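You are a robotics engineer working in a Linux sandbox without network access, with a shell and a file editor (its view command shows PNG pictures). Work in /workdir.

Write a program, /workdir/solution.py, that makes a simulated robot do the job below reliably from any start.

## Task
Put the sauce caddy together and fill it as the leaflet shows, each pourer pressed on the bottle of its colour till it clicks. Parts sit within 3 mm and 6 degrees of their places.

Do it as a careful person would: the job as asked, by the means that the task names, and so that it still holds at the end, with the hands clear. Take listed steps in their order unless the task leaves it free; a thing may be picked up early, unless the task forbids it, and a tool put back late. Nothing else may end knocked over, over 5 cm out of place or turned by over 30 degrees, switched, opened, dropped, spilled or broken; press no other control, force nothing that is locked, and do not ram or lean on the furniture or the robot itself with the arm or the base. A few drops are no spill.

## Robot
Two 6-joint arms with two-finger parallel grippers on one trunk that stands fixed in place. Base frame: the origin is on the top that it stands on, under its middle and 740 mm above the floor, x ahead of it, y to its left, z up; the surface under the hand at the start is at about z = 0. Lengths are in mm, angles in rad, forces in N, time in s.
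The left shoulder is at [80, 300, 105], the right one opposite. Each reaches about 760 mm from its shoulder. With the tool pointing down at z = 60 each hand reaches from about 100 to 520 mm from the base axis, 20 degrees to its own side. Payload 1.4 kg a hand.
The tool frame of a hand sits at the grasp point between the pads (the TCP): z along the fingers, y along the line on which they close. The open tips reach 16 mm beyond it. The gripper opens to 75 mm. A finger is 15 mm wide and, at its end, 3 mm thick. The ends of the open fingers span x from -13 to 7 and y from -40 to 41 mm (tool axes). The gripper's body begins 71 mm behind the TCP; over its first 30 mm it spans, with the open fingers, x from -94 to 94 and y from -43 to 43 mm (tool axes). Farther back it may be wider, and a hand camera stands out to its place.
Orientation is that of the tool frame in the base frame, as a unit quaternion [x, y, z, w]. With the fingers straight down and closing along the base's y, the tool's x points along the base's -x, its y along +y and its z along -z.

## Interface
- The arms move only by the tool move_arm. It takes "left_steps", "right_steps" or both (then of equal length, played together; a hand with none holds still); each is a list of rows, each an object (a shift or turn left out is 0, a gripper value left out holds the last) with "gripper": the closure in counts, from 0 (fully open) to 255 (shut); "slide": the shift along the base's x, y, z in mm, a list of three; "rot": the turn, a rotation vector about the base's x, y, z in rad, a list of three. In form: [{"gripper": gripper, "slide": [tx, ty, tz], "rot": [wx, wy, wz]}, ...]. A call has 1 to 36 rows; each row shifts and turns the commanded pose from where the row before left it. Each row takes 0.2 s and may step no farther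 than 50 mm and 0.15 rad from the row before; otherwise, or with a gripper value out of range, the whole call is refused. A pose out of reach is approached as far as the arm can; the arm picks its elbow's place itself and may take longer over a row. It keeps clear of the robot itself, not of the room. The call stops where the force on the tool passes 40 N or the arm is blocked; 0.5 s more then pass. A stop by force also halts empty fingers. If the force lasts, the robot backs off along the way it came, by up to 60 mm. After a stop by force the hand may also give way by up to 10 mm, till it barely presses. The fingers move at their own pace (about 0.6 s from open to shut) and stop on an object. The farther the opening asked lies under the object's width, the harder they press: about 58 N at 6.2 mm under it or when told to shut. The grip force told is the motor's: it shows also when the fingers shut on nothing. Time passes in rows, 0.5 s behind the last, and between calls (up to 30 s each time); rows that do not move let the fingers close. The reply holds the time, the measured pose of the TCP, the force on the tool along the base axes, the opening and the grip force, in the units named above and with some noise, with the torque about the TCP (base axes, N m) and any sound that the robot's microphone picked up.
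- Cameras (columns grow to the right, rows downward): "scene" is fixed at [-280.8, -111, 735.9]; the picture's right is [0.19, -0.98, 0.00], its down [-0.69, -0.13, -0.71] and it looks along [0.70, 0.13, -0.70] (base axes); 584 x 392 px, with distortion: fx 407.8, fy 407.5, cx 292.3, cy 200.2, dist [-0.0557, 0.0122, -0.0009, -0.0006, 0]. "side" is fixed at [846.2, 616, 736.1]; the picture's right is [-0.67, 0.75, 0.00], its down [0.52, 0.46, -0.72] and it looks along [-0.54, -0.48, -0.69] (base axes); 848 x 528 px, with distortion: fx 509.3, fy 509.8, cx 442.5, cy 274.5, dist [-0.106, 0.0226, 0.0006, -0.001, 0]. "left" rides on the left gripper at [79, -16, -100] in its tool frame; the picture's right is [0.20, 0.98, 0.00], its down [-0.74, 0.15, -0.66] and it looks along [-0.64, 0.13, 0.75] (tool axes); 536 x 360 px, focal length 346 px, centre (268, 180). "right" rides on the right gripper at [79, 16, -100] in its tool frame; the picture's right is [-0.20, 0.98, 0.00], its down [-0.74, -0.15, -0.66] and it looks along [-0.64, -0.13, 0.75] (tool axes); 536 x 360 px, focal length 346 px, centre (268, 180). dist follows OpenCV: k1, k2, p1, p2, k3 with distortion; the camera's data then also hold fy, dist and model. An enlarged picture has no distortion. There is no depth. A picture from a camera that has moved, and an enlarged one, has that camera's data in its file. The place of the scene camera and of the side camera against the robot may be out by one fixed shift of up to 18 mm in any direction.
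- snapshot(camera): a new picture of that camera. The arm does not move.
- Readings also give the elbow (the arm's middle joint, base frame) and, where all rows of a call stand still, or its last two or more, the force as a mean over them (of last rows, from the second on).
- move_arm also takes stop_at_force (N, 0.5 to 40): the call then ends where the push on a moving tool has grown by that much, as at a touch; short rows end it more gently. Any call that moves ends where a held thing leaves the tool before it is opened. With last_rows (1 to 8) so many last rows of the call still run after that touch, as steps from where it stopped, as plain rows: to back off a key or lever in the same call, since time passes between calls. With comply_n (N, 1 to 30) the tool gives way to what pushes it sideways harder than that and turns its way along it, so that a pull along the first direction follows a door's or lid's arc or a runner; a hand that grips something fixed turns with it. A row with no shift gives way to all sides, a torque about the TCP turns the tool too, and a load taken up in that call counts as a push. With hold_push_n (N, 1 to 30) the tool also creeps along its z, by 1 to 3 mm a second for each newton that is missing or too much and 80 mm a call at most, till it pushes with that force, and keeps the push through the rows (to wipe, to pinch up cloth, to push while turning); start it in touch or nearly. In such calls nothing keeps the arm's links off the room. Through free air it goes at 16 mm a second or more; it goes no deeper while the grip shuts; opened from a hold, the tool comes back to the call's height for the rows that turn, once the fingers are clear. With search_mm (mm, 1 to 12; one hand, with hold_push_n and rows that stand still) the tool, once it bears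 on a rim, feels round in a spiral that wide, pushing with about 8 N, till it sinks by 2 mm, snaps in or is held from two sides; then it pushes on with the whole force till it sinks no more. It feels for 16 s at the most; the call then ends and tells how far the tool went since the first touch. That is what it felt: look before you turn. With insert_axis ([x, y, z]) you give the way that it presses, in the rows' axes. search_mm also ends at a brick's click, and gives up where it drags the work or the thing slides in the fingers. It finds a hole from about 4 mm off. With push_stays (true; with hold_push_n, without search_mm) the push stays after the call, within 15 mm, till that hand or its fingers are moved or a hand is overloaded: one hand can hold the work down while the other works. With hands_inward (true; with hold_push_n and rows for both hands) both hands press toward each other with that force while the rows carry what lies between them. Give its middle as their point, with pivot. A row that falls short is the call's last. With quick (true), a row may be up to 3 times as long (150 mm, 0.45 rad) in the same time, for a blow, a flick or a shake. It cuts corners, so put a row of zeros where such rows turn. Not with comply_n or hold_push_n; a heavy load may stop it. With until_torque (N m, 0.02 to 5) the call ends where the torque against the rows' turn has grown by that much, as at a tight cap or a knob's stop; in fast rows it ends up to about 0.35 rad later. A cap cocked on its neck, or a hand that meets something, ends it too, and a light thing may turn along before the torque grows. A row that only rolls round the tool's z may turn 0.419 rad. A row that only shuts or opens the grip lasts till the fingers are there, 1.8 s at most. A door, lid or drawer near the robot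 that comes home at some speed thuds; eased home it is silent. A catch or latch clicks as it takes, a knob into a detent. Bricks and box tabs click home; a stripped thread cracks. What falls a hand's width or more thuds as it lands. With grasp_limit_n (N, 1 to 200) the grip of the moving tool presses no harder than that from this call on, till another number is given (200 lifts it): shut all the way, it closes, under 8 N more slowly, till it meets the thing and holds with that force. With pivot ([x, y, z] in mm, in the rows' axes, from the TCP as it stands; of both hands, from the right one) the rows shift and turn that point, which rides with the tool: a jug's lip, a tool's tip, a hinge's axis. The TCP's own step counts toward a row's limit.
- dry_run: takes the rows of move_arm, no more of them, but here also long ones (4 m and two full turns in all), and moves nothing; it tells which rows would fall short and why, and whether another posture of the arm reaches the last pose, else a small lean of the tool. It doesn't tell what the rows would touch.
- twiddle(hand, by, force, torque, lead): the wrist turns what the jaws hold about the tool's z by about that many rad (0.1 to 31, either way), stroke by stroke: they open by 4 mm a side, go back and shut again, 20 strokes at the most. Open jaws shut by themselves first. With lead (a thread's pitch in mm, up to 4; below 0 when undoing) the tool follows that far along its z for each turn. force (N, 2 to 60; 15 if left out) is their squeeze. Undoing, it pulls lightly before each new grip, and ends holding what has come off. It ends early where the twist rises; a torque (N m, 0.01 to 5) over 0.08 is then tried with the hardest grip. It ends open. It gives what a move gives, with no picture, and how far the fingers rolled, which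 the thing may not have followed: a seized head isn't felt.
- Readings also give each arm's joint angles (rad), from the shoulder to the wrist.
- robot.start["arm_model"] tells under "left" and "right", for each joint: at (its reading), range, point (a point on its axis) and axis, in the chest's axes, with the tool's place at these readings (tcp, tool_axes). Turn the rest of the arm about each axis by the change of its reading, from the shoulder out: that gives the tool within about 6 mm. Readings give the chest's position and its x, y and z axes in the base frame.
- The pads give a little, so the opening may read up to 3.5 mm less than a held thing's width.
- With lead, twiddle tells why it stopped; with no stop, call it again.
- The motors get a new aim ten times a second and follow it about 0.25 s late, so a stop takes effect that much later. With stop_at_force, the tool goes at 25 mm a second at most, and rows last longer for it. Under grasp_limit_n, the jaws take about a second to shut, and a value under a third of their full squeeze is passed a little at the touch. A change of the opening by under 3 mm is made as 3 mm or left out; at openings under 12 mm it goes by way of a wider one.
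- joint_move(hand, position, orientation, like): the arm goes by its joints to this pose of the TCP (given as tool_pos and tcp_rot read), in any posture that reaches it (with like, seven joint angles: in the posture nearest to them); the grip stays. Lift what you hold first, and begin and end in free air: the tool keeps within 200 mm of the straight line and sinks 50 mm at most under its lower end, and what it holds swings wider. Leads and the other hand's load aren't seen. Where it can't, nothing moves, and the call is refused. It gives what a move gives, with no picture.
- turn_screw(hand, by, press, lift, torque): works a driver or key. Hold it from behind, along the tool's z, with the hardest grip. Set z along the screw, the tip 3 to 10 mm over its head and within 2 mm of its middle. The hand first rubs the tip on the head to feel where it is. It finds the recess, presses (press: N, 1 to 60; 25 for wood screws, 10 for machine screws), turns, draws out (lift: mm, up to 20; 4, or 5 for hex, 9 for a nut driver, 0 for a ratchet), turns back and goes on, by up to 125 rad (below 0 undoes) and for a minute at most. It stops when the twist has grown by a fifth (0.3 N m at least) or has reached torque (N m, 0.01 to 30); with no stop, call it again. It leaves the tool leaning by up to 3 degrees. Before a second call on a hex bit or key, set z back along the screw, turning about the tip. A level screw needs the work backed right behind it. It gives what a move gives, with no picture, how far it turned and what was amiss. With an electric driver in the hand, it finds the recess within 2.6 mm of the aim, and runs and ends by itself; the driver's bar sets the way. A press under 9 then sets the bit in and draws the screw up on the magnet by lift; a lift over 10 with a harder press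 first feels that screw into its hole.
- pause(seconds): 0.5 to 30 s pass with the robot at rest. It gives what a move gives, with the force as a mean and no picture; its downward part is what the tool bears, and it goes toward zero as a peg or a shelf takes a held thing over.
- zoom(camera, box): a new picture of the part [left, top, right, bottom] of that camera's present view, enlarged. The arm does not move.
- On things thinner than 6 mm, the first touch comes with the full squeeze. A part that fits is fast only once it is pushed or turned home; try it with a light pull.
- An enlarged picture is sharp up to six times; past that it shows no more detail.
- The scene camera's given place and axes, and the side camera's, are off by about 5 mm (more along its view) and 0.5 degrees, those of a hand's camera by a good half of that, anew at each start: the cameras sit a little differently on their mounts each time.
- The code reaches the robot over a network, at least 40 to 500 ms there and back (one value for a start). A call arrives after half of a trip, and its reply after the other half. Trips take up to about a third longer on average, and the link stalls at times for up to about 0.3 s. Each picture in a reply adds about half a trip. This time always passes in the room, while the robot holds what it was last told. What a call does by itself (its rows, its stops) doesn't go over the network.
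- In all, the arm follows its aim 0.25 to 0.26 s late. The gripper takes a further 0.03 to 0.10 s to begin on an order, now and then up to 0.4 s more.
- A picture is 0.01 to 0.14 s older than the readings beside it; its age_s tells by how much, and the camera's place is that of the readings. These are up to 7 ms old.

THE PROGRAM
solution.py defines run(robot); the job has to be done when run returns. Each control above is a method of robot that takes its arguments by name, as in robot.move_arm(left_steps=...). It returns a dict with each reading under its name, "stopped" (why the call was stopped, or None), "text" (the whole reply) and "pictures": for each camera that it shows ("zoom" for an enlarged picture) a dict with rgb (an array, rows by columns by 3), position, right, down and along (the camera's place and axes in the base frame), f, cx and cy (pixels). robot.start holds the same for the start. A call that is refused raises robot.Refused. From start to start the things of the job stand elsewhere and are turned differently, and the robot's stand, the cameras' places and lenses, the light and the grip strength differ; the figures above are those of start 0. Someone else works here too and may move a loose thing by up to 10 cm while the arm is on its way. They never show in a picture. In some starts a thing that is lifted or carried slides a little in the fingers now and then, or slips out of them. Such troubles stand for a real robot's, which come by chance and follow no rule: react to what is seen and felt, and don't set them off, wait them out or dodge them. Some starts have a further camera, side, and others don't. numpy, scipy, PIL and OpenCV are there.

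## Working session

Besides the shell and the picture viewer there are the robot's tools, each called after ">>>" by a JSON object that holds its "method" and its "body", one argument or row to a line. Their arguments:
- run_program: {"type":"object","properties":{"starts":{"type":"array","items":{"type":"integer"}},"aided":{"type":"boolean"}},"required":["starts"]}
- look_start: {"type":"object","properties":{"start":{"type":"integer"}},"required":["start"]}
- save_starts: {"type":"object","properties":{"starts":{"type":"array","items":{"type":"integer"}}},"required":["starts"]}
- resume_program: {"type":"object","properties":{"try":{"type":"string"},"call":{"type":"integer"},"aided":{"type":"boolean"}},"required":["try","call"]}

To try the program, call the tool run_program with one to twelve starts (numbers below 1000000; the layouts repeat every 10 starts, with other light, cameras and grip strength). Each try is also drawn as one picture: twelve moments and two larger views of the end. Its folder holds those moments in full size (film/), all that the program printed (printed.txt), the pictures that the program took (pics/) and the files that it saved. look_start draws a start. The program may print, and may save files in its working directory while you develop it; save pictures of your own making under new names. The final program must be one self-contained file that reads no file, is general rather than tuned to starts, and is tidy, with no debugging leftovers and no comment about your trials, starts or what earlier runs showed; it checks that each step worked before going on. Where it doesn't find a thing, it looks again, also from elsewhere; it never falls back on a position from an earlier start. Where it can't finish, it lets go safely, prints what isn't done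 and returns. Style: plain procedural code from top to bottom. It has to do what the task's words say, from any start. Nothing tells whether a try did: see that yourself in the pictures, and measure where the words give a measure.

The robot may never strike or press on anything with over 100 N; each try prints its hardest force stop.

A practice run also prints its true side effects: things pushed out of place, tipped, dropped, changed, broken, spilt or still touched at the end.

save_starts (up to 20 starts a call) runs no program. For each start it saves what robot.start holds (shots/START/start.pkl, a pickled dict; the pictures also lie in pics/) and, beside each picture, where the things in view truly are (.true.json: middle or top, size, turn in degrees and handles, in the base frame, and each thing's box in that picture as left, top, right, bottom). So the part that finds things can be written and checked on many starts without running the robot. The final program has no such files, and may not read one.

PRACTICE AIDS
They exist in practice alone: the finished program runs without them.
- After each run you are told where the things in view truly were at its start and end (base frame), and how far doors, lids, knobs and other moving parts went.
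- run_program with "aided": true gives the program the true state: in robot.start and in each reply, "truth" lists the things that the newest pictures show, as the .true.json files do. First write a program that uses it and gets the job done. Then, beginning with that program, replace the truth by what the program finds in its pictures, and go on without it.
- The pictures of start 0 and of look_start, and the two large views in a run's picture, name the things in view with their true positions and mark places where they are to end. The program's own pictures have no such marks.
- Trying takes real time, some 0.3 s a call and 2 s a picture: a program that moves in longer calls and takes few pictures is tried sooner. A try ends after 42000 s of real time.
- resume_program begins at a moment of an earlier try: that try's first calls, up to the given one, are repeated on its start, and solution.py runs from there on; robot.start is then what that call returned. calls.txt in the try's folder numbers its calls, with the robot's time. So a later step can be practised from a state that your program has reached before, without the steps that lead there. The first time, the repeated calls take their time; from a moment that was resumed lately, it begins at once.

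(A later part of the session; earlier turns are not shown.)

```bash
cd /workdir && cat src/a_head.py src/b_things.py src/c_arms.py
```

```text
"""Put the sauce caddy together and fill it as its leaflet shows.

Lengths are in mm, angles in rad, poses are 4x4 matrices. One Kalman filter holds
where the things are and how the arms and cameras err; it is fed by fitting the
outlines of the things to the pictures. Every grasp and path is planned against it.
"""
from contextlib import contextmanager

import cv2
import numpy as np
from scipy.sparse.csgraph import dijkstra
from scipy.spatial.distance import cdist
from scipy.spatial.transform import Rotation

# ------------------------------------------------------------------ geometry

X, Y, Z = 0, 1, 2


def rot(axis, angle):
    """Poses that turn by the given angles about a coordinate axis."""
    T = np.zeros(np.shape(angle) + (4, 4))
    i, j = (axis + 1) % 3, (axis + 2) % 3
    T[..., axis, axis] = T[..., 3, 3] = 1
    T[..., i, i] = T[..., j, j] = np.cos(angle)
    T[..., j, i] = np.sin(angle)
    T[..., i, j] = -T[..., j, i]
    return T


def shift(x, y, z):
    """Poses that shift by the given lengths."""
    T = np.zeros(np.broadcast(x, y, z).shape + (4, 4)) + np.eye(4)
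    T[..., 0, 3], T[..., 1, 3], T[..., 2, 3] = x, y, z
    return T


def inv(T):
    return np.linalg.inv(T)


def length(v):
    return np.sqrt((v * v).sum(-1))


def apply(T, points):
    return points @ np.swapaxes(T[..., :3, :3], -1, -2) + T[..., None, :3, 3]


def from_step(step):
    """The pose for a step: three shifts and a rotation vector."""
    T = shift(step[..., 0], step[..., 1], step[..., 2])
    T[..., :3, :3] = Rotation.from_rotvec(step[..., 3:]).as_matrix()
    return T


def to_step(T):
    return np.concatenate([T[..., :3, 3], Rotation.from_matrix(T[..., :3, :3]).as_rotvec()], -1)


def between(A, B):
    """The step from pose A to pose B along and about the outer axes."""
    step = to_step(B @ inv(A))
    step[..., :3] = B[..., :3, 3] - A[..., :3, 3]
    return step


def glide(A, B, count):
    """Poses on the straight way from A to B, both included."""
    steps = np.linspace(0, 1, count)[:, None] * between(A, B)
    poses = from_step(steps) @ A
    poses[:, :3, 3] = A[:3, 3] + steps[:, :3]
    return poses


def heading(T):
    return np.arctan2(T[..., 1, 0] - T[..., 0, 1], T[..., 0, 0] + T[..., 1, 1])


def lean(T):
    return np.arccos(np.clip(T[..., 2, 2], -1, 1))


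def upright(T, z=0.0):
    return shift(T[0, 3], T[1, 3], z) @ rot(Z, heading(T))


def pointing(azimuth, tilt):
    """A tool with a level closing line, its fingers tilted from straight down towards the azimuth."""
    return rot(Z, azimuth) @ rot(Y, np.pi - tilt)


def grid(*ranges):
    return np.stack(np.meshgrid(*ranges, indexing="ij"), -1).reshape(-1, len(ranges)).astype(float)


def sigmas(mm, degrees):
    return np.r_[np.broadcast_to(mm, 3), np.radians(np.broadcast_to(degrees, 3))]


def box(low, high, frame=np.eye(4)):
    """A solid is (pose, half sizes, whether it is round)."""
    low, high = np.array(low, float), np.array(high, float)
    return frame @ shift(*(low + high) / 2), abs(high - low) / 2, False


def cylinder(radius, bottom, top, frame=np.eye(4)):
    return frame @ shift(0, 0, (bottom + top) / 2), np.array([radius, radius, (top - bottom) / 2]), True


def distance(points, solid):
    frame, half, is_round = solid
    p = (points - frame[:3, 3]) @ frame[:3, :3]
    d = np.stack([length(p[:, :2]), abs(p[:, 2])], 1) - half[1:] if is_round else abs(p) - half
    return length(np.maximum(d, 0)) + np.minimum(d.max(1), 0)


def shadowed(points, eye, solid):
    """Which points the solid hides from the eye."""
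    frame, half, is_round = solid
    half = half - 0.3
    p = (points - frame[:3, 3]) @ frame[:3, :3]
    ray = (eye - points) @ frame[:3, :3] + 1e-9
    enter, leave = (-np.sign(ray) * half - p) / ray, (np.sign(ray) * half - p) / ray
    if is_round:
        square = length(ray[:, :2]) ** 2
        middle = -(p * ray)[:, :2].sum(1) / square
        chord = np.sqrt(np.maximum(middle ** 2 - (length(p[:, :2]) ** 2 - half[0] ** 2) / square, 0))
        enter[:, 0], leave[:, 0] = middle - chord, middle + chord
    return np.minimum(leave.min(1), 1) > np.maximum(enter.max(1), 0)


# ------------------------------------------------------------------ the things

# Hues as (log red/green, log blue/green) against the grey of the table.
HUES = {"red": (1.0, -0.08), "blue": (-0.38, 0.47), "yellow": (0.26, -1.12), "green": (-0.44, -0.34),
        "bamboo": (0.25, -0.58), "pine": (0.165, -0.32), "walnut": (0.36, -0.2)}


def along(lines, spacing):
    """Points along straight lines, and the direction of the line at each."""
    points, directions = [], []
    for a, b in np.array(lines, float):
        count = max(1, int(length(b - a) / spacing))
        points.append(a + (np.arange(count)[:, None] + 0.5) / count * (b - a))
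        directions.append(np.tile((b - a) / length(b - a), (count, 1)))
    return np.vstack(points), np.vstack(directions)


def prism(corners, front, back):
    """The edges of a polygon in x and z, drawn out along y."""
    lines = []
    for (x0, z0), (x1, z1) in zip(corners, corners[1:] + corners[:1]):
        lines += [((x0, y, z0), (x1, y, z1)) for y in (front, back)] + [((x0, front, z0), (x0, back, z0))]
    return lines


def rectangle(half, bottom, top):
    return [(-half, bottom), (half, bottom), (half, top), (-half, top)]


def mirrored(corners):
    return corners + [(-x, z) for x, z in reversed(corners)]


def angular_model(colour, lines, solids, skin, grasps, grip, turns):
    return dict(colour=colour, edges=along(lines, 3), solids=solids, skin=skin, paint=skin,
                grasps=np.array(grasps), grip=grip, turns=rot(Z, np.arange(turns) * 2 * np.pi / turns))


def round_model(colour, profile, rims, tiers, grasp_height, grip, painted=np.inf):
    """A thing that is round about z: its profile (radius, z), and which corners of that show as rims."""
    profile = np.array(profile, float)
    angle = np.arange(8) * np.pi / 4
    skin = np.vstack([np.c_[r * np.cos(angle), r * np.sin(angle), np.full(8, z)]
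                      for r, bottom, top in tiers for z in np.linspace(bottom, top, int((top - bottom) / 20) + 2)])
    grasps = shift(0, 0, grasp_height) @ pointing(0, np.radians(np.arange(-40, 61, 10)))
    return dict(colour=colour, profile=profile, rims=profile[rims], solids=[cylinder(*t) for t in tiers], skin=skin,
                paint=skin[skin[:, 2] < painted], grasps=grasps, grip=grip, turns=rot(Z, np.arange(36) * np.pi / 18))


def board_grasps(places):
    """Grasps at (x, z) of a board, with tilts between the given degrees."""
    return [shift(x, 0, z) @ pointing(0, np.radians(tilt)) for x, z, least, most in places for tilt in range(least, most + 1, 5)]


def caddy_model():
    lines = prism(rectangle(93.5, 0, 46), -64.25, 64.25)
    solids, grasps = [box((-93.5, -64.25, 0), (93.5, 64.25, 6))], []
    for s in (-1, 1):
        lines += [((a, 56.1 * s, 45.8), (b, 56.1 * s, 45.8)) for a, b in ((-84, -35), (-24, 24), (35, 84))]
        lines += [((85.4 * s, a, 45.8), (85.4 * s, b, 45.8)) for a, b in ((-55, -5), (5, 55))]
        solids += [box((-93.5, 56.1 * s, 0), (93.5, 64.25 * s, 46)), box((85.4 * s, -64.25, 0), (93.5 * s, 64.25, 46))]
        for wall in (shift(0, 60.2 * s, 38), shift(89.5 * s, 0, 38) @ rot(Z, np.pi / 2)):
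            grasps += [wall @ pointing(way, np.radians(tilt)) for way in (0, np.pi) for tilt in range(-30, 41, 10)]
    skin = grid(np.linspace(-93.5, 93.5, 11), np.linspace(-64.25, 64.25, 8), (0, 23, 46))
    skin = skin[(abs(skin[:, :2]) > (93, 64)).any(1)]
    return angular_model("bamboo", lines, solids, skin, grasps, 8, 1)


def holder_model():
    lines, solids, grasps = prism(rectangle(60, 0, 5), -75, 75), [box((-60, -75, 0), (60, 75, 5))], []
    for s, y in grid((-1, 1), (-60, 0, 60)):
        for side in (-1, 1):
            lines += prism([(44 * s, 5), (56 * s, 5), (56 * s, 17), (44 * s, 17)], y + 3.7 * side, y + 9 * side)
            solids.append(box((44 * s, y + 3.7 * side, 5), (56 * s, y + 9 * side, 17)))
        grasps += [shift(56 * s, y, 24) @ pointing((s > 0) * np.pi, np.radians(tilt)) for tilt in range(20, 51, 5)]
    return angular_model("pine", lines, solids, grid(np.linspace(-60, 60, 7), np.linspace(-75, 75, 9), [5]), grasps, 18, 1)


def divider_model():
    lines = prism(mirrored([(59, 0), (59, 40), (4, 40), (4, 20)]), -3, 3)
    solids = [box((-59, -3, 0), (59, 3, 20)), box((-59, -3, 0), (-4, 3, 40)), box((4, -3, 0), (59, 3, 40))]
    skin = grid(np.linspace(-59, 59, 9), (-3, 3), (0, 20, 40))
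    return angular_model("walnut", lines, solids, skin, board_grasps([(-42, 35, 0, 55), (-22, 33, -20, 55), (20, 33, -20, 20)]), 6, 2)


def handle_model():
    outline = [(25.5, 0), (25.5, 20), (33.5, 20), (33.5, 0), (88, 0), (88, 40), (45, 40), (45, 150)]
    lines = prism(mirrored(outline), -3, 3) + prism(rectangle(33, 110, 136), -3, 3)
    solids = [box((-25.5, -3, 0), (25.5, 3, 20)), box((-88, -3, 20), (88, 3, 40)), box((-45, -3, 20), (45, 3, 110)),
              box((-45, -3, 136), (45, 3, 150))]
    for s in (-1, 1):
        solids += [box((33.5 * s, -3, 0), (88 * s, 3, 40)), box((33 * s, -3, 100), (45 * s, 3, 150))]
    skin = np.vstack([grid(np.linspace(-88, 88, 11), (-3, 3), (0, 20, 40)),
                      grid(np.linspace(-45, 45, 6), (-3, 3), (60, 80, 100, 150)), grid((-45, 45), (-3, 3), [125])])
    return angular_model("walnut", lines, solids, skin, board_grasps([(-37, 65, 30, 65), (-37, 95, 15, 80), (0, 143, -20, 60)]), 6, 2)


def leaflet_model():
    """The leaflet leans back from its front edge, with the wall right behind it. It has two rows of four drawings."""
    face = shift(0, -96, 0) @ rot(X, -np.pi / 6)
    solids = [box((-215, -4, 0), (215, 60, 310), face), box((-215, -70, 0), (215, 96, 30)),
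              box((-3000, 110, 0), (3000, 200, 900))]
    drawings = (grid((-152, -51, 51, 152), [0], (58, 188))[:, None] + grid((-22, 0, 22), [0], (-12, 8))).reshape(-1, 3)
    paper = np.vstack([grid((-204, -101, 0, 101, 204), [0], (20, 100, 150, 228)), grid(range(-180, 181, 60), [0], (8, 143)),
                       grid((40, 110, 180), [0], [290])])
    round_it = np.vstack([grid((-235, 235), [0], (20, 80, 140, 200)), grid(range(-180, 181, 60), [0], [-25])])
    return dict(solids=solids, marks=[apply(face, points) for points in (drawings, paper, round_it)])


SAUCES = ("red", "blue", "yellow")
BOARDS = ["first divider", "second divider", "handle board"]
BOTTLES = [colour + " bottle" for colour in SAUCES]
POURERS = [colour + " pourer" for colour in SAUCES]
POTS = ["chilli pot", "pepper shaker", "toothpick pot"]
MODELS = {
    "leaflet": leaflet_model(), "caddy": caddy_model(), "holder": holder_model(),
    "first divider": divider_model(), "second divider": divider_model(), "handle board": handle_model(),
    "chilli pot": round_model(
        "white", [(21, 0), (22, 1.5), (22.2, 58), (22.5, 58.1), (22.5, 62.5), (5, 69), (6.4, 71), (6.4, 77), (5, 78)],
        [1, 4, 7], [(22, 0, 62.5), (13, 62, 66), (6, 66, 78)], 60, 44),
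    "pepper shaker": round_model(
        "black", [(21, 0), (22, 1.5), (22, 65), (21.3, 66), (21.3, 73), (18, 76), (10, 78)],
        [1, 3], [(22, 0, 65), (21, 65, 73), (17, 73, 77)], 60, 44, 60),
    "toothpick pot": round_model(
        "green", [(21, 0), (21.8, 1.5), (21.8, 60), (21.5, 60.1), (21.5, 68), (19.5, 70), (2.8, 70)],
        [1, 2, 6], [(21.7, 0, 68), (20, 68, 70)], 60, 44, 60),
}
for sauce in SAUCES:
    MODELS[sauce + " bottle"] = round_model(
        sauce, [(21, 0), (21.8, 1.5), (21.8, 68), (10.1, 91), (10.1, 102), (9.7, 103), (8.1, 103)],
        [1, 6], [(21.8, 0, 68), (18, 68, 75), (14, 75, 83), (10, 83, 103)], 64, 44)
    MODELS[sauce + " pourer"] = round_model(
        sauce, [(14.5, 0), (14.5, 15.5), (13, 17), (5.6, 17), (3.4, 30), (2, 30)],
        [0, 5], [(14.5, 0, 16.5), (4, 16, 30)], 19, 29)

# Where the boards stand in their holder, and where the leaflet puts each part: (on what, pose).
# The caddy's label is on its -y side.
IN_HOLDER = dict(zip(BOARDS, shift(0, (-60, 0, 60), 5)))
SLOTS = shift((-29.5, 29.5), 0, 6) @ rot(Z, np.pi / 2)
PLACES = {"first divider": ("caddy", SLOTS[0]), "second divider": ("caddy", SLOTS[1]),
          "handle board": ("caddy", shift(0, 0, 6))}
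PLACES.update({name: ("caddy", shift(x, 29.5, 6)) for name, x in zip(BOTTLES, (-59, 0, 59))})
PLACES.update({name: (bottle, shift(0, 0, 92)) for name, bottle in zip(POURERS, BOTTLES)})
PLACES.update({name: ("caddy", shift(x, -29.5, 6)) for name, x in zip(POTS, (-59, 0, 59))})


def outline(name, eye):
    """Points on the lines that a thing shows to an eye in its own frame, and their directions."""
    model = MODELS[name]
    if "edges" in model:
        return model["edges"]
    lines = []
    for (r0, z0), (r1, z1) in zip(model["profile"], model["profile"][1:]):
        graze = (r0 + (r1 - r0) * (eye[2] - z0) / max(z1 - z0, 1e-6)) / length(eye[:2])
        if z1 - z0 > 4 and abs(graze) < 1:
            for a in np.arctan2(eye[1], eye[0]) + np.arccos(graze) * np.array([-1, 1]):
                lines.append([(r * np.cos(a), r * np.sin(a), z) for r, z in ((r0, z0), (r1, z1))])
    for r, z in model["rims"]:
        angle = np.linspace(0, 2 * np.pi, int(2.5 * r) + 12)
        rim = np.c_[r * np.cos(angle), r * np.sin(angle), np.full(len(angle), z)]
        lines += list(zip(rim, rim[1:]))
    return along(lines, 2)


# ------------------------------------------------------------------ the arms

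SIDE = {"left": 1.0, "right": -1.0}
OTHER = {"left": "right", "right": "left"}
LOWEST = np.array([-2.583, -1.536, 0.035, -1.536, 0.035, -2.059])
HIGHEST = np.array([3.019, 2.059, 3.054, 1.536, 3.107, 2.059])
UPPER_ARM, FOREARM, WRIST, TOOL = shift(0, 0, 264), shift(-60, 0, 245), shift(0, 0, 74.1), shift(44.2, 0, 166.1)
PARKED = {"left": np.array([-0.4, -0.5, 1.3, 1.0, 1.57, 0]), "right": np.array([0.15, -0.5, 1.2, 1.1, 1.57, 0])}

# Balls (x, y, z, radius) that cover the upper arm, the forearm and the wrist.
LINK_BALLS = [np.array([[0, 0, z, 44] for z in (60, 110, 160, 210, 264)], float),
              np.array([[-45, 0, 20, 46], [-60, 0, 245, 46]] + [[-60, 0, z, 40] for z in (65, 110, 155, 200)], float),
              np.array([[0, 0, 37, 38], [0, 0, 74, 38], [-32, 0, 74, 36], [-62, 0, 74, 38]], float)]
STAND = [cylinder(50, 0, 90), cylinder(24, 0, 620, shift(0, 0, 64) @ rot(Y, -0.303)), cylinder(75, 640, 780, shift(-150, 0, 0))]
for side in SIDE.values():
    STAND += [box((22, 300 * side - 102, 0), (98, 300 * side + 102, 20)), cylinder(50, 0, 140, shift(65, 300 * side, 0))]


def hand_balls(hand, opening):
    """Balls that cover the fingers, the gripper's body and its camera, in the tool frame."""
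    balls = []
    for z in (14, 8, 1, -7, -16, -26, -37, -49, -61):
        r = np.interp(-z, (-16, 0, 20, 40, 60), (1.6, 3, 5.5, 9, 13))
        heel = np.interp(-z, (-16, 0, 20, 40, 55, 62), (-6, -20, -37, -57, -80, -97)) + r
        for x in np.linspace(7 - r, heel, int((7 - r - heel) / max(9, 1.6 * r)) + 2):
            balls += [[x, s * (opening / 2 + r), z, r] for s in (-1, 1)]
    balls += [[x, y, -83, 13] for x in (-84, -64, -44, -24, -6) for y in (-33, -11, 11, 33)]
    balls += [[-44, 0, -108, 31], [-44, 0, -132, 31], [-80, 0, -102, 16], [86, -18 * SIDE[hand], -108, 19]]
    return np.array(balls + [[x, -0.2 * SIDE[hand] * x, -108, 8] for x in (-5, 10, 25, 40, 55, 68)])


def link_poses(hand, q):
    """Upper arm, forearm, wrist and tool at the joint angles q."""
    s = SIDE[hand]
    upper = shift(60, 300 * s, 105) @ rot(Z, -s * q[..., 0]) @ shift(20, 0, 0) @ rot(Y, q[..., 1])
    fore = upper @ UPPER_ARM @ rot(Y, q[..., 2])
    wrist = fore @ FOREARM @ rot(Y, q[..., 3])
    return upper, fore, wrist, wrist @ WRIST @ rot(X, -s * (q[..., 4] - np.pi / 2)) @ rot(Z, -s * q[..., 5]) @ TOOL


def tool_at(hand, q):
    return link_poses(hand, q)[3]


def angles_for(hand, T):
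    """The joint angles that put the tool at T, and the mm of reach left over."""
    s, upper, fore = SIDE[hand], UPPER_ARM[2, 3], length(FOREARM[:3, 3])
    centre = (T @ inv(TOOL))[..., :3, 3] - (60, 300 * s, 105)
    bearing = np.arctan2(centre[..., 1], centre[..., 0])
    M = rot(Z, -bearing) @ T
    pitch = np.arctan2(M[..., 0, 2], M[..., 2, 2]) % (2 * np.pi)
    out = length(centre[..., :2]) - 20 - WRIST[2, 3] * np.sin(pitch)
    up = centre[..., 2] - WRIST[2, 3] * np.cos(pitch)
    bend = np.arccos(np.clip((out ** 2 + up ** 2 - upper ** 2 - fore ** 2) / (2 * upper * fore), -1, 1))
    shoulder = np.arctan2(out, up) - np.arctan2(fore * np.sin(bend), upper + fore * np.cos(bend))
    elbow = bend + np.arctan2(-FOREARM[0, 3], FOREARM[2, 3])
    q = [-s * bearing, shoulder, elbow, pitch - shoulder - elbow,
         np.pi / 2 + s * np.arcsin(np.clip(M[..., 1, 2], -1, 1)), -s * np.arctan2(M[..., 1, 0], M[..., 1, 1])]
    return np.stack(q, -1), upper + fore - np.hypot(out, up)


def joint_loads(hand, q, push=0.0):
    """The torques (N m) that the arm's weight and an upward push on the tool put on the joints."""
    upper, fore, wrist, tool = link_poses(hand, q)
    centre = (wrist @ WRIST)[:3, 3]
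    joints = [(upper[:3, 1], upper[:3, 3]), (fore[:3, 1], fore[:3, 3]), (wrist[:3, 1], wrist[:3, 3]),
              (-SIDE[hand] * wrist[:3, 0], centre), (-SIDE[hand] * tool[:3, 2], centre)]
    places = np.array([upper @ (0, 0, 132, 1), fore @ (-54, 0, 121, 1), wrist @ (0, 0, 64, 1),
                       tool @ (-44, 0, -100, 1), tool[:, 3]])[:, :3]
    weights = np.array([14.4, 9.6, 8.5, 6.9, -push]) / 1000
    loads = [0.0]
    for j, (axis, point) in enumerate(joints):
        lever = weights[min(j, 3):] @ (places[min(j, 3):] - point)
        loads.append(axis[1] * lever[0] - axis[0] * lever[1])
    return np.array(loads)
```

```bash
cd /workdir && cat src/d_belief.py
```

```text
# ------------------------------------------------------------------ what is believed

rig = {}      # the robot, its last reply, its cameras' data and the pictures worth keeping
arms = {}     # for each hand: its posture as read, its commanded pose, its opening and what it holds
belief = {}   # the filter's state: a pose or six joint values under each key
rests_on = {}  # for each thing that is found: the thing or hand that carries it, or None for the table

# How far each error of an arm may go, in degrees for each joint: a fixed offset, a sag for each N m,
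# a backlash, and what is left, which changes as the arm moves.
JOINT_ERRORS = {"offset": 2.5, "sag": (0, 0.15, 0.35, 0.5, 1, 1), "backlash": 0.15, "slack": 0.08}
KEYS = ["stand", "scene", "side"] + list(MODELS) + [(h, e) for h in SIDE for e in ("mount", "eye", *JOINT_ERRORS)]
SPAN = {key: slice(6 * i, 6 * i + 6) for i, key in enumerate(KEYS)}
covariance = np.zeros((6 * len(KEYS), 6 * len(KEYS)))
first_belief, first_doubts = {}, np.zeros(len(covariance))  # what was believed before any fit
chance = np.random.default_rng(0)


def believe(key, value, sigma):
    """Begin anew with one part of the state."""
    belief[key] = first_belief[key] = value
    first_doubts[SPAN[key]] = sigma
    covariance[SPAN[key], :] = covariance[:, SPAN[key]] = 0
    doubt(key, sigma)


def doubt(key, sigma):
    covariance[SPAN[key], SPAN[key]] += np.diag(np.square(sigma))


def doubt_the_rig():
    """How uncertain the arms and cameras are before any picture."""
    believe("stand", np.eye(4), sigmas(5, 1))
    for camera in ("scene", "side"):
        believe(camera, np.eye(4), sigmas(10, 0.5))
    for hand in SIDE:
        believe((hand, "mount"), np.eye(4), sigmas(0.7, 0.2))
        believe((hand, "eye"), np.eye(4), sigmas(2.5, 0.35))
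        for error, size in JOINT_ERRORS.items():
            believe((hand, error), np.zeros(6), np.radians(size) * np.ones(6))


def put(name, carrier, pose, sigma):
    rests_on[name] = carrier
    believe(name, pose, sigma)


def nudged(value, step):
    return value + step if value.ndim == 1 else value @ from_step(step)


def base_of(hand):
    foot = shift(60, 300 * SIDE[hand], 0)
    return belief["stand"] @ foot @ belief[hand, "mount"] @ inv(foot)


def posture_of(hand, q, swing, push=0.0):
    """Joint readings, with the load on each joint and the side of its backlash that it lies on."""
    loads = joint_loads(hand, q, push)
    return dict(q=q, loads=loads, sides=np.r_[swing, np.tanh(loads[1:] / 0.05)])


def true_angles(hand, posture):
    return (posture["q"] + belief[hand, "offset"] + belief[hand, "slack"]
            + belief[hand, "sag"] * posture["loads"] + belief[hand, "backlash"] * posture["sides"])


def reading_for(hand, angles, push=0.0):
    """What the joints read when they truly stand at these angles."""
    return 2 * angles - true_angles(hand, posture_of(hand, angles, 0, push))


def pose_of(name, postures=None):
    """Where a thing, a hand or (None) the table truly is."""
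    if name is None:
        return np.eye(4)
    if name in SIDE:
        return base_of(name) @ tool_at(name, true_angles(name, (postures or arms)[name]))
    return pose_of(rests_on[name], postures) @ belief[name]


def keys_of(name):
    """The parts of the state that the pose of a thing, a hand or the table depends on."""
    if name in SIDE:
        return ["stand"] + [(name, error) for error in ("mount", *JOINT_ERRORS)]
    return [name] + keys_of(rests_on[name]) if name else []


def camera_pose(picture):
    camera = picture["camera"]
    seat = pose_of(camera, picture["arms"]) @ rig["eyes"][camera] if camera in SIDE else rig["eyes"][camera]
    return seat @ belief[(camera, "eye") if camera in SIDE else camera]


def seen_from(picture, name):
    return inv(camera_pose(picture)) @ pose_of(name, picture["arms"])


def sensitivity(picture, name):
    """How the pose of a thing against a camera changes with the state."""
    camera = picture["camera"]
    keys = keys_of(name) + (keys_of(camera) + [(camera, "eye")] if camera in SIDE else [camera])
    slope, back = np.zeros((6, len(covariance))), inv(seen_from(picture, name))
    for key in dict.fromkeys(keys):
        value, poses = belief[key], []
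        for step in 1e-5 * np.eye(6):
            belief[key] = nudged(value, step)
            poses.append(seen_from(picture, name))
        belief[key] = value
        slope[:, SPAN[key]] = to_step(back @ np.array(poses)).T / 1e-5
    return slope


def age_slack(hand, q):
    """Forget the leftover error of an arm, the more the farther it has moved since it was last seen."""
    keep, key = np.exp(-length(q - arms[hand]["seen at"]) / 0.4), (hand, "slack")
    arms[hand]["seen at"] = q
    belief[key] = keep * belief[key]
    covariance[SPAN[key], :] *= keep
    covariance[:, SPAN[key]] *= keep
    doubt(key, np.full(6, np.radians(JOINT_ERRORS["slack"]) * np.sqrt(1 - keep ** 2)))


def absorb(slope, miss, weight):
    """One Kalman update; the weight is the inverse covariance of the miss."""
    gain = covariance @ slope.T @ weight
    step = gain @ miss
    covariance[:] -= gain @ slope @ covariance
    covariance[:] = (covariance + covariance.T) / 2
    for key in belief:
        belief[key] = nudged(belief[key], step[SPAN[key]])


def carried_by(name):
    """The things that a thing or hand carries, also by way of others."""
    return [other for other in rests_on if name in keys_of(rests_on[other]) or (name, "mount") in keys_of(other)]


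def solids_of(names, postures=None):
    solids = []
    for name in names:
        pose = pose_of(name, postures)
        solids += [(pose @ frame, half, is_round) for frame, half, is_round in MODELS[name]["solids"]]
    return solids


def arm_balls(hand, angles, tool_balls):
    """The centres and radii of the balls that cover an arm at these true angles."""
    sets = LINK_BALLS + [tool_balls]
    centres = [apply(base_of(hand) @ pose, balls[:, :3]) for pose, balls in zip(link_poses(hand, angles), sets)]
    return np.concatenate(centres, -2), np.concatenate([balls[:, 3] for balls in sets])
```

```bash
cd /workdir && cat src/e_vision.py
```

```text
# ------------------------------------------------------------------ seeing

FITS = 0.5
FIT_FLOOR = np.diag(sigmas(0.25, 0.1) ** 2)
COMPASS = np.array([(np.cos(a), np.sin(a)) for a in np.arange(12) * np.pi / 6])
TABLE = grid(np.arange(-160, 840, 8), np.arange(-470, 620, 8), [0])


def given_pose(shot):
    T = shift(*shot["position"])
    T[:3, :3] = Rotation.from_matrix(np.array([shot["right"], shot["down"], shot["along"]]).T).as_matrix()
    return T


def tones(rgb):
    """Hue (two values) and brightness, as logarithms."""
    level = np.log(rgb.astype("f4") + 4)
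    return np.stack([level[..., 0] - level[..., 1], level[..., 2] - level[..., 1], level.max(-1)], -1)


def planned_picture(camera, shot):
    return dict(camera=camera, f=shot["f"], centre=np.array([shot["cx"], shot["cy"]]) - 0.5,
                size=np.array(shot["rgb"].shape[1::-1]), arms={hand: dict(arms[hand]) for hand in SIDE})


def zoom_box(camera, point, radius):
    """The box that shows a ball about a point in a fixed camera, or None if it is out of view."""
    shot = rig["shots"][camera]
    size = np.array(shot["rgb"].shape[1::-1])
    p = apply(inv(rig["eyes"][camera] @ belief[camera]), point[None])[0]
    flat = p[:2] / p[2]
    square, bend = flat @ flat, shot.get("dist", (0, 0))
    middle = (shot["cx"], shot["cy"]) + shot["f"] * flat * (1 + bend[0] * square + bend[1] * square ** 2)
    if p[2] < 100 or square > 1.5 or (middle < 0).any() or (middle > size).any():
        return None
    half = size / 2 * np.clip(2 * shot["f"] * radius / p[2] / size[1], 1 / 6, 1)
    middle = np.clip(middle, half, size - half)
    return np.r_[middle - half, middle + half].astype(int).tolist()


def take_picture(camera, point=None, radius=None):
    """A picture of a hand's camera, or of a fixed camera enlarged about a point."""
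    if camera in SIDE:
        shot = rig["robot"].snapshot(camera=camera)["pictures"][camera]
        note_angles(camera, angles_for(camera, given_pose(shot) @ inv(rig["eyes"][camera]))[0])
    else:
        frame = zoom_box(camera, point, radius)
        if frame is None:
            return None
        shot = rig["robot"].zoom(camera=camera, box=frame)["pictures"]["zoom"]
    sample = tones(shot["rgb"][::6, ::6]).reshape(-1, 3) - np.r_[rig["casts"][camera], 0]
    grey = np.percentile(sample[length(sample[:, :2]) < max(0.15, length(sample[:, :2]).min() + 0.01), 2], 55)
    return dict(planned_picture(camera, shot), rgb=cv2.GaussianBlur(shot["rgb"], (0, 0), 0.9),
                grey=np.r_[rig["casts"][camera], grey])


def project(picture, points):
    return points[..., :2] / np.maximum(points[..., 2:], 1) * picture["f"] + picture["centre"]


def in_frame(picture, pixels, border=3):
    return ((pixels > border) & (pixels < picture["size"] - 1 - border)).all(-1)


def in_sight(picture, points, ignore=()):
    """Which points lie in a picture with neither the robot nor a known thing before them."""
    camera = camera_pose(picture)
    eye, shown = camera[:3, 3], in_frame(picture, project(picture, apply(inv(camera), points)))
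    if not shown.any():
        return shown
    rays = points[shown] - eye
    depth = length(rays)[:, None]
    clear = np.ones(len(rays), bool)
    for hand, posture in picture["arms"].items():
        centres, radii = arm_balls(hand, true_angles(hand, posture), hand_balls(hand, posture["opening"]))
        radii = radii + (1.5 if hand == picture["camera"] else 5)
        gaps = length(centres - eye)
        ahead = rays @ (centres - eye).T / depth
        hit = (gaps ** 2 - ahead ** 2 < radii ** 2) & (ahead > 0) & (ahead < depth) & (gaps > radii + 15)
        clear &= ~hit.any(1)
    for solid in STAND + solids_of([name for name in rests_on if name not in ignore], picture["arms"]):
        offset, size = solid[0][:3, 3] - eye, length(solid[1])
        near = clear & (offset @ offset - (rays @ offset / depth[:, 0]) ** 2 < size ** 2)
        if near.any():
            clear[near] = ~shadowed(eye + rays[near], eye, solid)
    shown[shown] = clear
    return shown


def tint(picture, pixels, colour):
    """How well the pixels have a colour, from 0 to 1."""
    column, row = np.moveaxis(np.clip(pixels + 0.5, 0, picture["size"] - 1).astype(int), -1, 0)
    tone = tones(picture["rgb"][row, column]) - picture["grey"]
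    if colour in HUES:
        hue = np.array(HUES[colour])
        strength = tone[..., :2] @ hue / (hue @ hue)
        stray = length(tone[..., :2] - strength[..., None] * hue) / (0.05 + 0.09 * length(hue))
        return np.exp(-0.5 * (stray ** 2 + (np.log(np.maximum(strength, 0.01)) / 0.3) ** 2))
    level = (tone[..., 2] - 0.1) / 0.35 if colour == "white" else (-tone[..., 2] - 0.25) / 0.45
    return np.clip(level, 0, 1) * np.exp(-0.5 * (length(tone[..., :2]) / 0.15) ** 2)


def likeness(name, picture, poses, shown=slice(None)):
    """How much of a thing's colour there is within its outline and not round it."""
    model = MODELS[name]
    pixels = project(picture, apply(poses, model["paint"]))
    middle = pixels.mean(1, keepdims=True)
    reach = (pixels - middle) @ COMPASS.T
    rim = np.take_along_axis(pixels, reach.argmax(1)[..., None], 1)
    halo = rim + COMPASS * (2 + 0.3 * reach.max(1).min(1))[:, None, None]
    shares = []
    for spots in ((middle + 0.85 * (pixels - middle))[:, shown], halo):
        counted = in_frame(picture, spots)
        shares.append((tint(picture, spots, model["colour"]) * counted).sum(1) / (counted.sum(1) + 1))
    return shares[0] * (1 - shares[1]) ** (2 if "profile" in model else 1)


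def roughly_aligned(name, picture, pose, spread):
    """The pose, among those that are likely, at which a thing best covers its colour."""
    shown = in_sight(picture, apply(pose_of(name, picture["arms"]), MODELS[name]["paint"]), [name])
    root, best = np.linalg.cholesky(spread), np.zeros(6)
    for scale in (1.3, 0.5, 0.2):
        tries = best + scale * chance.normal(size=(400, 6))
        scores = likeness(name, picture, pose @ from_step(tries @ root.T), shown) - 0.004 * (tries ** 2).sum(1)
        best = tries[np.argsort(-scores)[:6]].mean(0)
    return pose @ from_step(root @ best)


def edges_across(image, pixels, normals, reach):
    """The edges that lie within reach pixels across an outline: their offsets and their weights."""
    steps = np.arange(-reach - 2, reach + 3)
    strip = 0
    for aside in (-1.5, 0, 1.5):
        spots = pixels[:, None] + normals[:, None] * steps[:, None] + aside * normals[:, None, ::-1] * (1, -1)
        strip = strip + cv2.remap(image, spots.astype("f4"), None, cv2.INTER_LINEAR, borderMode=cv2.BORDER_REPLICATE) / np.float32(3)
    change = strip[:, 2:] - strip[:, :-2]
    grey = change.mean(-1)
    size = np.sqrt(grey ** 2 + 2 * length(change - grey[..., None]) ** 2)
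    before, here, after = size[:, :-2], size[:, 1:-1], size[:, 2:]
    offsets = steps[2:-2] + np.clip(0.5 * (before - after) / np.minimum(before - 2 * here + after, -1e-6), -0.5, 0.5)
    contrast = here * ((here >= before) & (here > after)) / (strip[:, 2:-2].mean(-1) + 20)
    return offsets, contrast ** 2 / (contrast ** 2 + 0.06 ** 2)


def visible_outline(name, picture):
    """The part of a thing's outline that a picture should show, or None if that is too little."""
    pose = pose_of(name, picture["arms"])
    points, directions = outline(name, inv(seen_from(picture, name))[:3, 3])
    shown = in_sight(picture, apply(pose, points))
    return (points[shown], directions[shown]) if shown.sum() >= max(20, 0.15 * len(points)) else None


def fit_outline(name, picture, points, directions, spread):
    """Fit a thing's outline to the edges of a picture, from several first guesses.

    Gives its pose against the camera, the inverse covariance of that,
    and the share of the outline that lies on edges.
    """
    def geometry(T):
        inside = apply(T, points)
        pixels = project(picture, inside)
        tangents = project(picture, apply(T, points + 0.1 * directions)) - pixels
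        normals = tangents[:, ::-1] * (1, -1) / (length(tangents)[:, None] + 1e-9)
        pull = np.c_[normals, -(normals * inside[:, :2]).sum(1) / inside[:, 2]] * picture["f"] / inside[:, 2:] @ T[:3, :3]
        return pixels, normals, np.c_[pull, np.cross(points, pull)]

    def descend(pose, widest):
        for width in np.r_[np.geomspace(max(widest, 1.5 * finest), finest, 5), finest]:
            pixels, normals, slopes = geometry(pose)
            offsets, strengths = edges_across(picture["rgb"], pixels, normals, int(2.5 * width + 2))
            strengths *= in_frame(picture, pixels)[:, None]
            step, drift = np.zeros(6), to_step(inv(expected) @ pose)
            for _ in range(3):
                claims = strengths * np.exp(-0.5 * ((offsets - (slopes @ step)[:, None]) / width) ** 2)
                support = claims.sum(1) / (claims.sum(1) + 0.15)
                targets = (claims * offsets).sum(1) / (claims.sum(1) + 1e-9)
                weighted = slopes.T * support * min(0.5, 60 / len(points)) / width ** 2
                step = np.linalg.solve(weighted @ slopes + prior, weighted @ targets - prior @ drift)
            pose = pose @ from_step(step)
        drift = to_step(inv(expected) @ pose)
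        return support.mean() - 0.002 * drift @ prior @ drift, drift, weighted @ slopes, support.mean()

    def smear(uncertainty):
        slopes = geometry(expected)[2]
        return np.sqrt(((slopes @ uncertainty) * slopes).sum(1).mean())

    first = expected = seen_from(picture, name)
    pixel_mm = np.median(apply(expected, points)[:, 2]) / picture["f"]
    blur, prior, finest = smear(spread), np.linalg.inv(3 * spread), np.hypot(0.8, 0.3 / pixel_mm)
    rough = blur > max(4, 2.5 / pixel_mm)
    if rough:
        first = roughly_aligned(name, picture, expected, spread)
    best = descend(first, 1.5 * min(blur, max(3, 3 / pixel_mm)))
    for _ in range(14 if rough else 4):
        if best[3] < 0.82:
            jump = chance.multivariate_normal(np.zeros(6), spread)
            jump *= min(3, chance.uniform(1.5, 6) / pixel_mm / smear(np.outer(jump, jump)))
            best = max(best, descend(expected @ from_step(best[1] + jump), 2 / pixel_mm), key=lambda fit: fit[0])
    _, drift, information, support = best
    unpulled = np.linalg.solve(information + 1e-2 * prior, prior @ drift)
    return expected @ from_step(drift + unpulled), information, support


def observe(name, picture):
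    """Look for a thing where it is believed to be, and learn from it if it is there.

    Gives the share of its outline that fits, or None if the picture can't tell.
    """
    lines = picture and visible_outline(name, picture)
    if not lines:
        return None
    if picture["camera"] in SIDE:
        age_slack(picture["camera"], picture["arms"][picture["camera"]]["q"])
    slope = sensitivity(picture, name)
    spread = slope @ covariance @ slope.T + FIT_FLOOR
    pose, information, support = fit_outline(name, picture, *lines, spread)
    miss = to_step(inv(seen_from(picture, name)) @ pose)
    weight = information @ np.linalg.inv(np.eye(6) + spread @ information)
    if miss @ weight @ miss > 30:
        return min(support, FITS - 0.15)
    if support > FITS:
        absorb(slope, miss, weight)
    return support


def confirm(name, pictures):
    """Whether the pictures that show most of a thing agree that it is where it is believed to be.

    None if none of them can tell. Nothing is learnt unless they agree.
    """
    def detail(picture):
        lines = visible_outline(name, picture)
        return len(lines[0]) * min(picture["f"] / length(seen_from(picture, name)[:3, 3]), 2) if lines else 0

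    before = dict(belief), covariance.copy()
    shares = [observe(name, picture) for picture in sorted(pictures, key=detail, reverse=True)[:8]]
    shares = [share for share in shares if share is not None]
    if not shares:
        return None
    if np.mean(shares + [FITS - 0.08]) > FITS:
        return True
    belief.update(before[0])
    covariance[:] = before[1]
    return False


def adjust(names, pictures, spread):
    """Find the errors of the rig and the poses of these things anew, so that they agree with all the pictures at once.

    The spread is how far a thing may be from where a picture is now expected to show it, in mm and degrees.
    """
    for hand in SIDE:
        belief[hand, "slack"] = np.zeros(6)
    sightings = []
    for picture in pictures:
        for name in names:
            lines = visible_outline(name, picture)
            if lines:
                slope = sensitivity(picture, name)
                leeway = np.diag(sigmas(*spread) ** 2) if spread else slope @ covariance @ slope.T + FIT_FLOOR
                pose, information, support = fit_outline(name, picture, *lines, leeway)
                if support > FITS + 0.1:
                    sightings.append((name, picture, pose, information))
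    firm = np.flatnonzero(first_doubts > 0)
    slack = np.r_[tuple(SPAN[hand, "slack"] for hand in SIDE)]
    free = np.setdiff1d(firm, slack)
    for limit in (300, 60, 20, 10, 10):
        offset = np.zeros(len(covariance))
        for key, first in first_belief.items():
            offset[SPAN[key]] = belief[key] - first if first.ndim == 1 else to_step(inv(first) @ belief[key])
        total, pull = np.diag(1 / first_doubts[free] ** 2), -offset[free] / first_doubts[free] ** 2
        for name, picture, pose, information in sightings:
            slope, miss = sensitivity(picture, name), to_step(inv(seen_from(picture, name)) @ pose)
            noise = FIT_FLOOR + slope[:, slack] * first_doubts[slack] ** 2 @ slope[:, slack].T
            weight = information @ np.linalg.inv(np.eye(6) + noise @ information)
            weighted = slope[:, free].T @ weight / (1 + miss @ weight @ miss / limit)
            total, pull = total + weighted @ slope[:, free], pull + weighted @ miss
            if limit == 10: rig.setdefault('res', {})[picture['id'], name] = miss @ weight @ miss
        step = np.zeros(len(covariance))
        step[free] = np.linalg.solve(total, pull)
        for key in belief:
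            belief[key] = nudged(belief[key], step[SPAN[key]])
    covariance[:] = np.diag(first_doubts ** 2)
    covariance[np.ix_(free, free)] = 2 * np.linalg.inv(total)


def close_ups(names):
    """Pictures of these things by each fixed camera that has a view of the first."""
    points = np.vstack([apply(pose_of(name), MODELS[name]["skin"]) for name in names])
    middle = (points.min(0) + points.max(0)) / 2
    cameras = [c for c in rig["fixed"] if visible_outline(names[0], planned_picture(c, rig["shots"][c]))]
    pictures = [take_picture(camera, middle, length(points - middle).max()) for camera in cameras]
    return [picture for picture in pictures if picture]


def candidates(name, pictures):
    """The places on the table where the pictures show most of a thing's colour and shape, best first."""
    model = MODELS[name]
    parts = {name: np.eye(4)}
    if name == "holder":
        parts.update({board: pose for board, pose in IN_HOLDER.items() if rests_on.get(board, name) == name})
    small, size = "profile" in model, length(model["skin"][:, :2]).max()
    spots = TABLE + model["paint"].mean(0) * (0, 0, 1)
    solids = STAND + solids_of([other for other in rests_on if other not in [name] + carried_by(name)])
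    spots = spots[np.min([distance(spots, solid) for solid in solids], 0) > 18]
    cameras = [inv(camera_pose(picture)) for picture in pictures]
    hits = 0
    for picture, camera in zip(pictures, cameras):
        pixels = project(picture, apply(camera, spots))
        hits = hits + tint(picture, pixels, model["colour"]) * in_frame(picture, pixels)
    spots = chance.permutation(spots[hits > 0.3])[:20000 if small else 700]
    if not len(spots):
        return []
    sights = []
    for picture, camera in zip(pictures, cameras):
        eye = inv(camera)[:3, 3]
        behind = eye + (spots - eye) * (eye[2] - 2) / (eye[2] - spots[0, 2]) if small else spots
        sights.append(in_sight(picture, behind, [name] + carried_by(name)))
    sights = np.array(sights)

    def score(places, index):
        total, poses = np.zeros(len(places)), shift(places[:, 0], places[:, 1], 0) @ rot(Z, places[:, 2])
        for picture, camera, shown in zip(pictures, cameras, sights[:, index]):
            if shown.any():
                total[shown] += sum(likeness(part, picture, camera @ poses[shown] @ pose) for part, pose in parts.items())
        return total / len(parts) - 0.08 * sights[:, index].sum(0)

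    index, turn = grid(np.arange(len(spots)), [0] if small else np.arange(8) * np.pi / 4).T
    index = index.astype(int)
    places = np.c_[spots[index, :2], turn]
    scores, found = score(places, index), []
    while len(found) < 8 and scores.max() > 0.03:
        k = scores.argmax()
        best = places[k]
        for scale in (0.1,) if small else (0.3, 0.12, 0.05):
            tries = best + scale * chance.normal(size=(100, 3)) * (size, size, 0 if small else 1.2)
            marks = score(tries, np.full(len(tries), index[k]))
            best = tries[marks.argmax()]
        found.append((marks.max(), shift(best[0], best[1], 0) @ rot(Z, best[2])))
        scores[(length(places[:, :2] - places[k, :2]) < max(size, 35)) & (abs(places[:, 2] - places[k, 2]) < 0.1)] = 0
    return [pose for _, pose in sorted(found, key=lambda entry: -entry[0])]


def on_table(mm, degrees=0.0):
    return sigmas((mm, mm, 0.1), (0.05, 0.05, degrees))


def search(name, pictures):
    """Find a thing anywhere on the table; it counts as found once its outline fits."""
    for pose in candidates(name, pictures):
        put(name, None, pose, on_table(6, 0 if "profile" in MODELS[name] else 5))
        for board, place in IN_HOLDER.items():
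            if name == "holder" and board not in rests_on:
                put(board, name, place, sigmas((2, 0.5, 0.2), (1, 0.1, 0.4)))
        views = [picture for picture in pictures if visible_outline(name, picture)]
        if confirm(name, views if len(views) > 4 else views + close_ups([name] + carried_by(name))):
            return True
    return False


def find_leaflet(pictures):
    """Find the leaflet, which faces the work, by its coloured drawings on white paper."""
    drawings, paper, round_it = MODELS["leaflet"]["marks"]
    looks = []
    for picture in pictures:
        pixels = grid(*map(np.arange, picture["size"]))
        tone = tones(picture["rgb"]) - picture["grey"]
        warm = np.clip((tone[..., 0] - tone[..., 1] - 0.1) / 0.2, 0, 1).T
        looks.append((picture, warm, tint(picture, pixels, "white").reshape(warm.shape)))

    def score(places):
        total = 0
        for picture, warm, white in looks:
            poses = inv(camera_pose(picture)) @ shift(places[:, 0], places[:, 1], 0) @ rot(Z, places[:, 2])
            for points, image in ((drawings, warm), (paper, 0.7 * white - warm), (round_it, -0.3 * white - 0.5 * warm)):
                pixels = project(picture, apply(poses, points))
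                column, row = np.moveaxis(np.clip(pixels + 0.5, 0, picture["size"] - 1).astype(int), -1, 0)
                total = total + (image[column, row] * in_frame(picture, pixels)).mean(1)
        return total / len(looks)

    places = grid(np.arange(200, 900, 20), np.arange(-520, 600, 20), np.arange(-0.9, 0.91, 0.12))
    places[:, 2] += np.arctan2(places[:, 1], places[:, 0] - 330) - np.pi / 2
    places = places[length(places[:, :2] - (300, 0)) > 250]
    for scale in (1.0, 0.5, 0.2):
        scores = np.concatenate([score(part) for part in np.array_split(places, 10)])
        leaders = places[np.argsort(-scores)[:30]]
        places = np.repeat(leaders, 40, 0) + scale * chance.normal(size=(1200, 3)) * (10, 10, 0.05)
    if scores.max() < 0.25:
        return False
    put("leaflet", None, shift(*leaders[0, :2], 0) @ rot(Z, leaders[0, 2]), on_table(0))
    return True


def label_side(pictures):
    """Above 0 if the pictures show the caddy's red label on its -y side, below 0 if on the other."""
    vote = 0.0
    for picture in pictures:
        for s in (-1, 1):
            spots = apply(pose_of("caddy"), grid(np.linspace(-50, 50, 21), [65 * s], (16, 19, 27, 30)))
            pixels = project(picture, apply(inv(camera_pose(picture)), spots[in_sight(picture, spots)]))
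            facing = inv(seen_from(picture, "caddy"))[:3, 3] - (0, 64 * s, 23)
            if len(pixels) > 20 and s * facing[1] > 0.15 * length(facing):
                vote -= s * np.mean(tint(picture, pixels, "red") - 0.5 * tint(picture, pixels, "bamboo"))
    return vote
```

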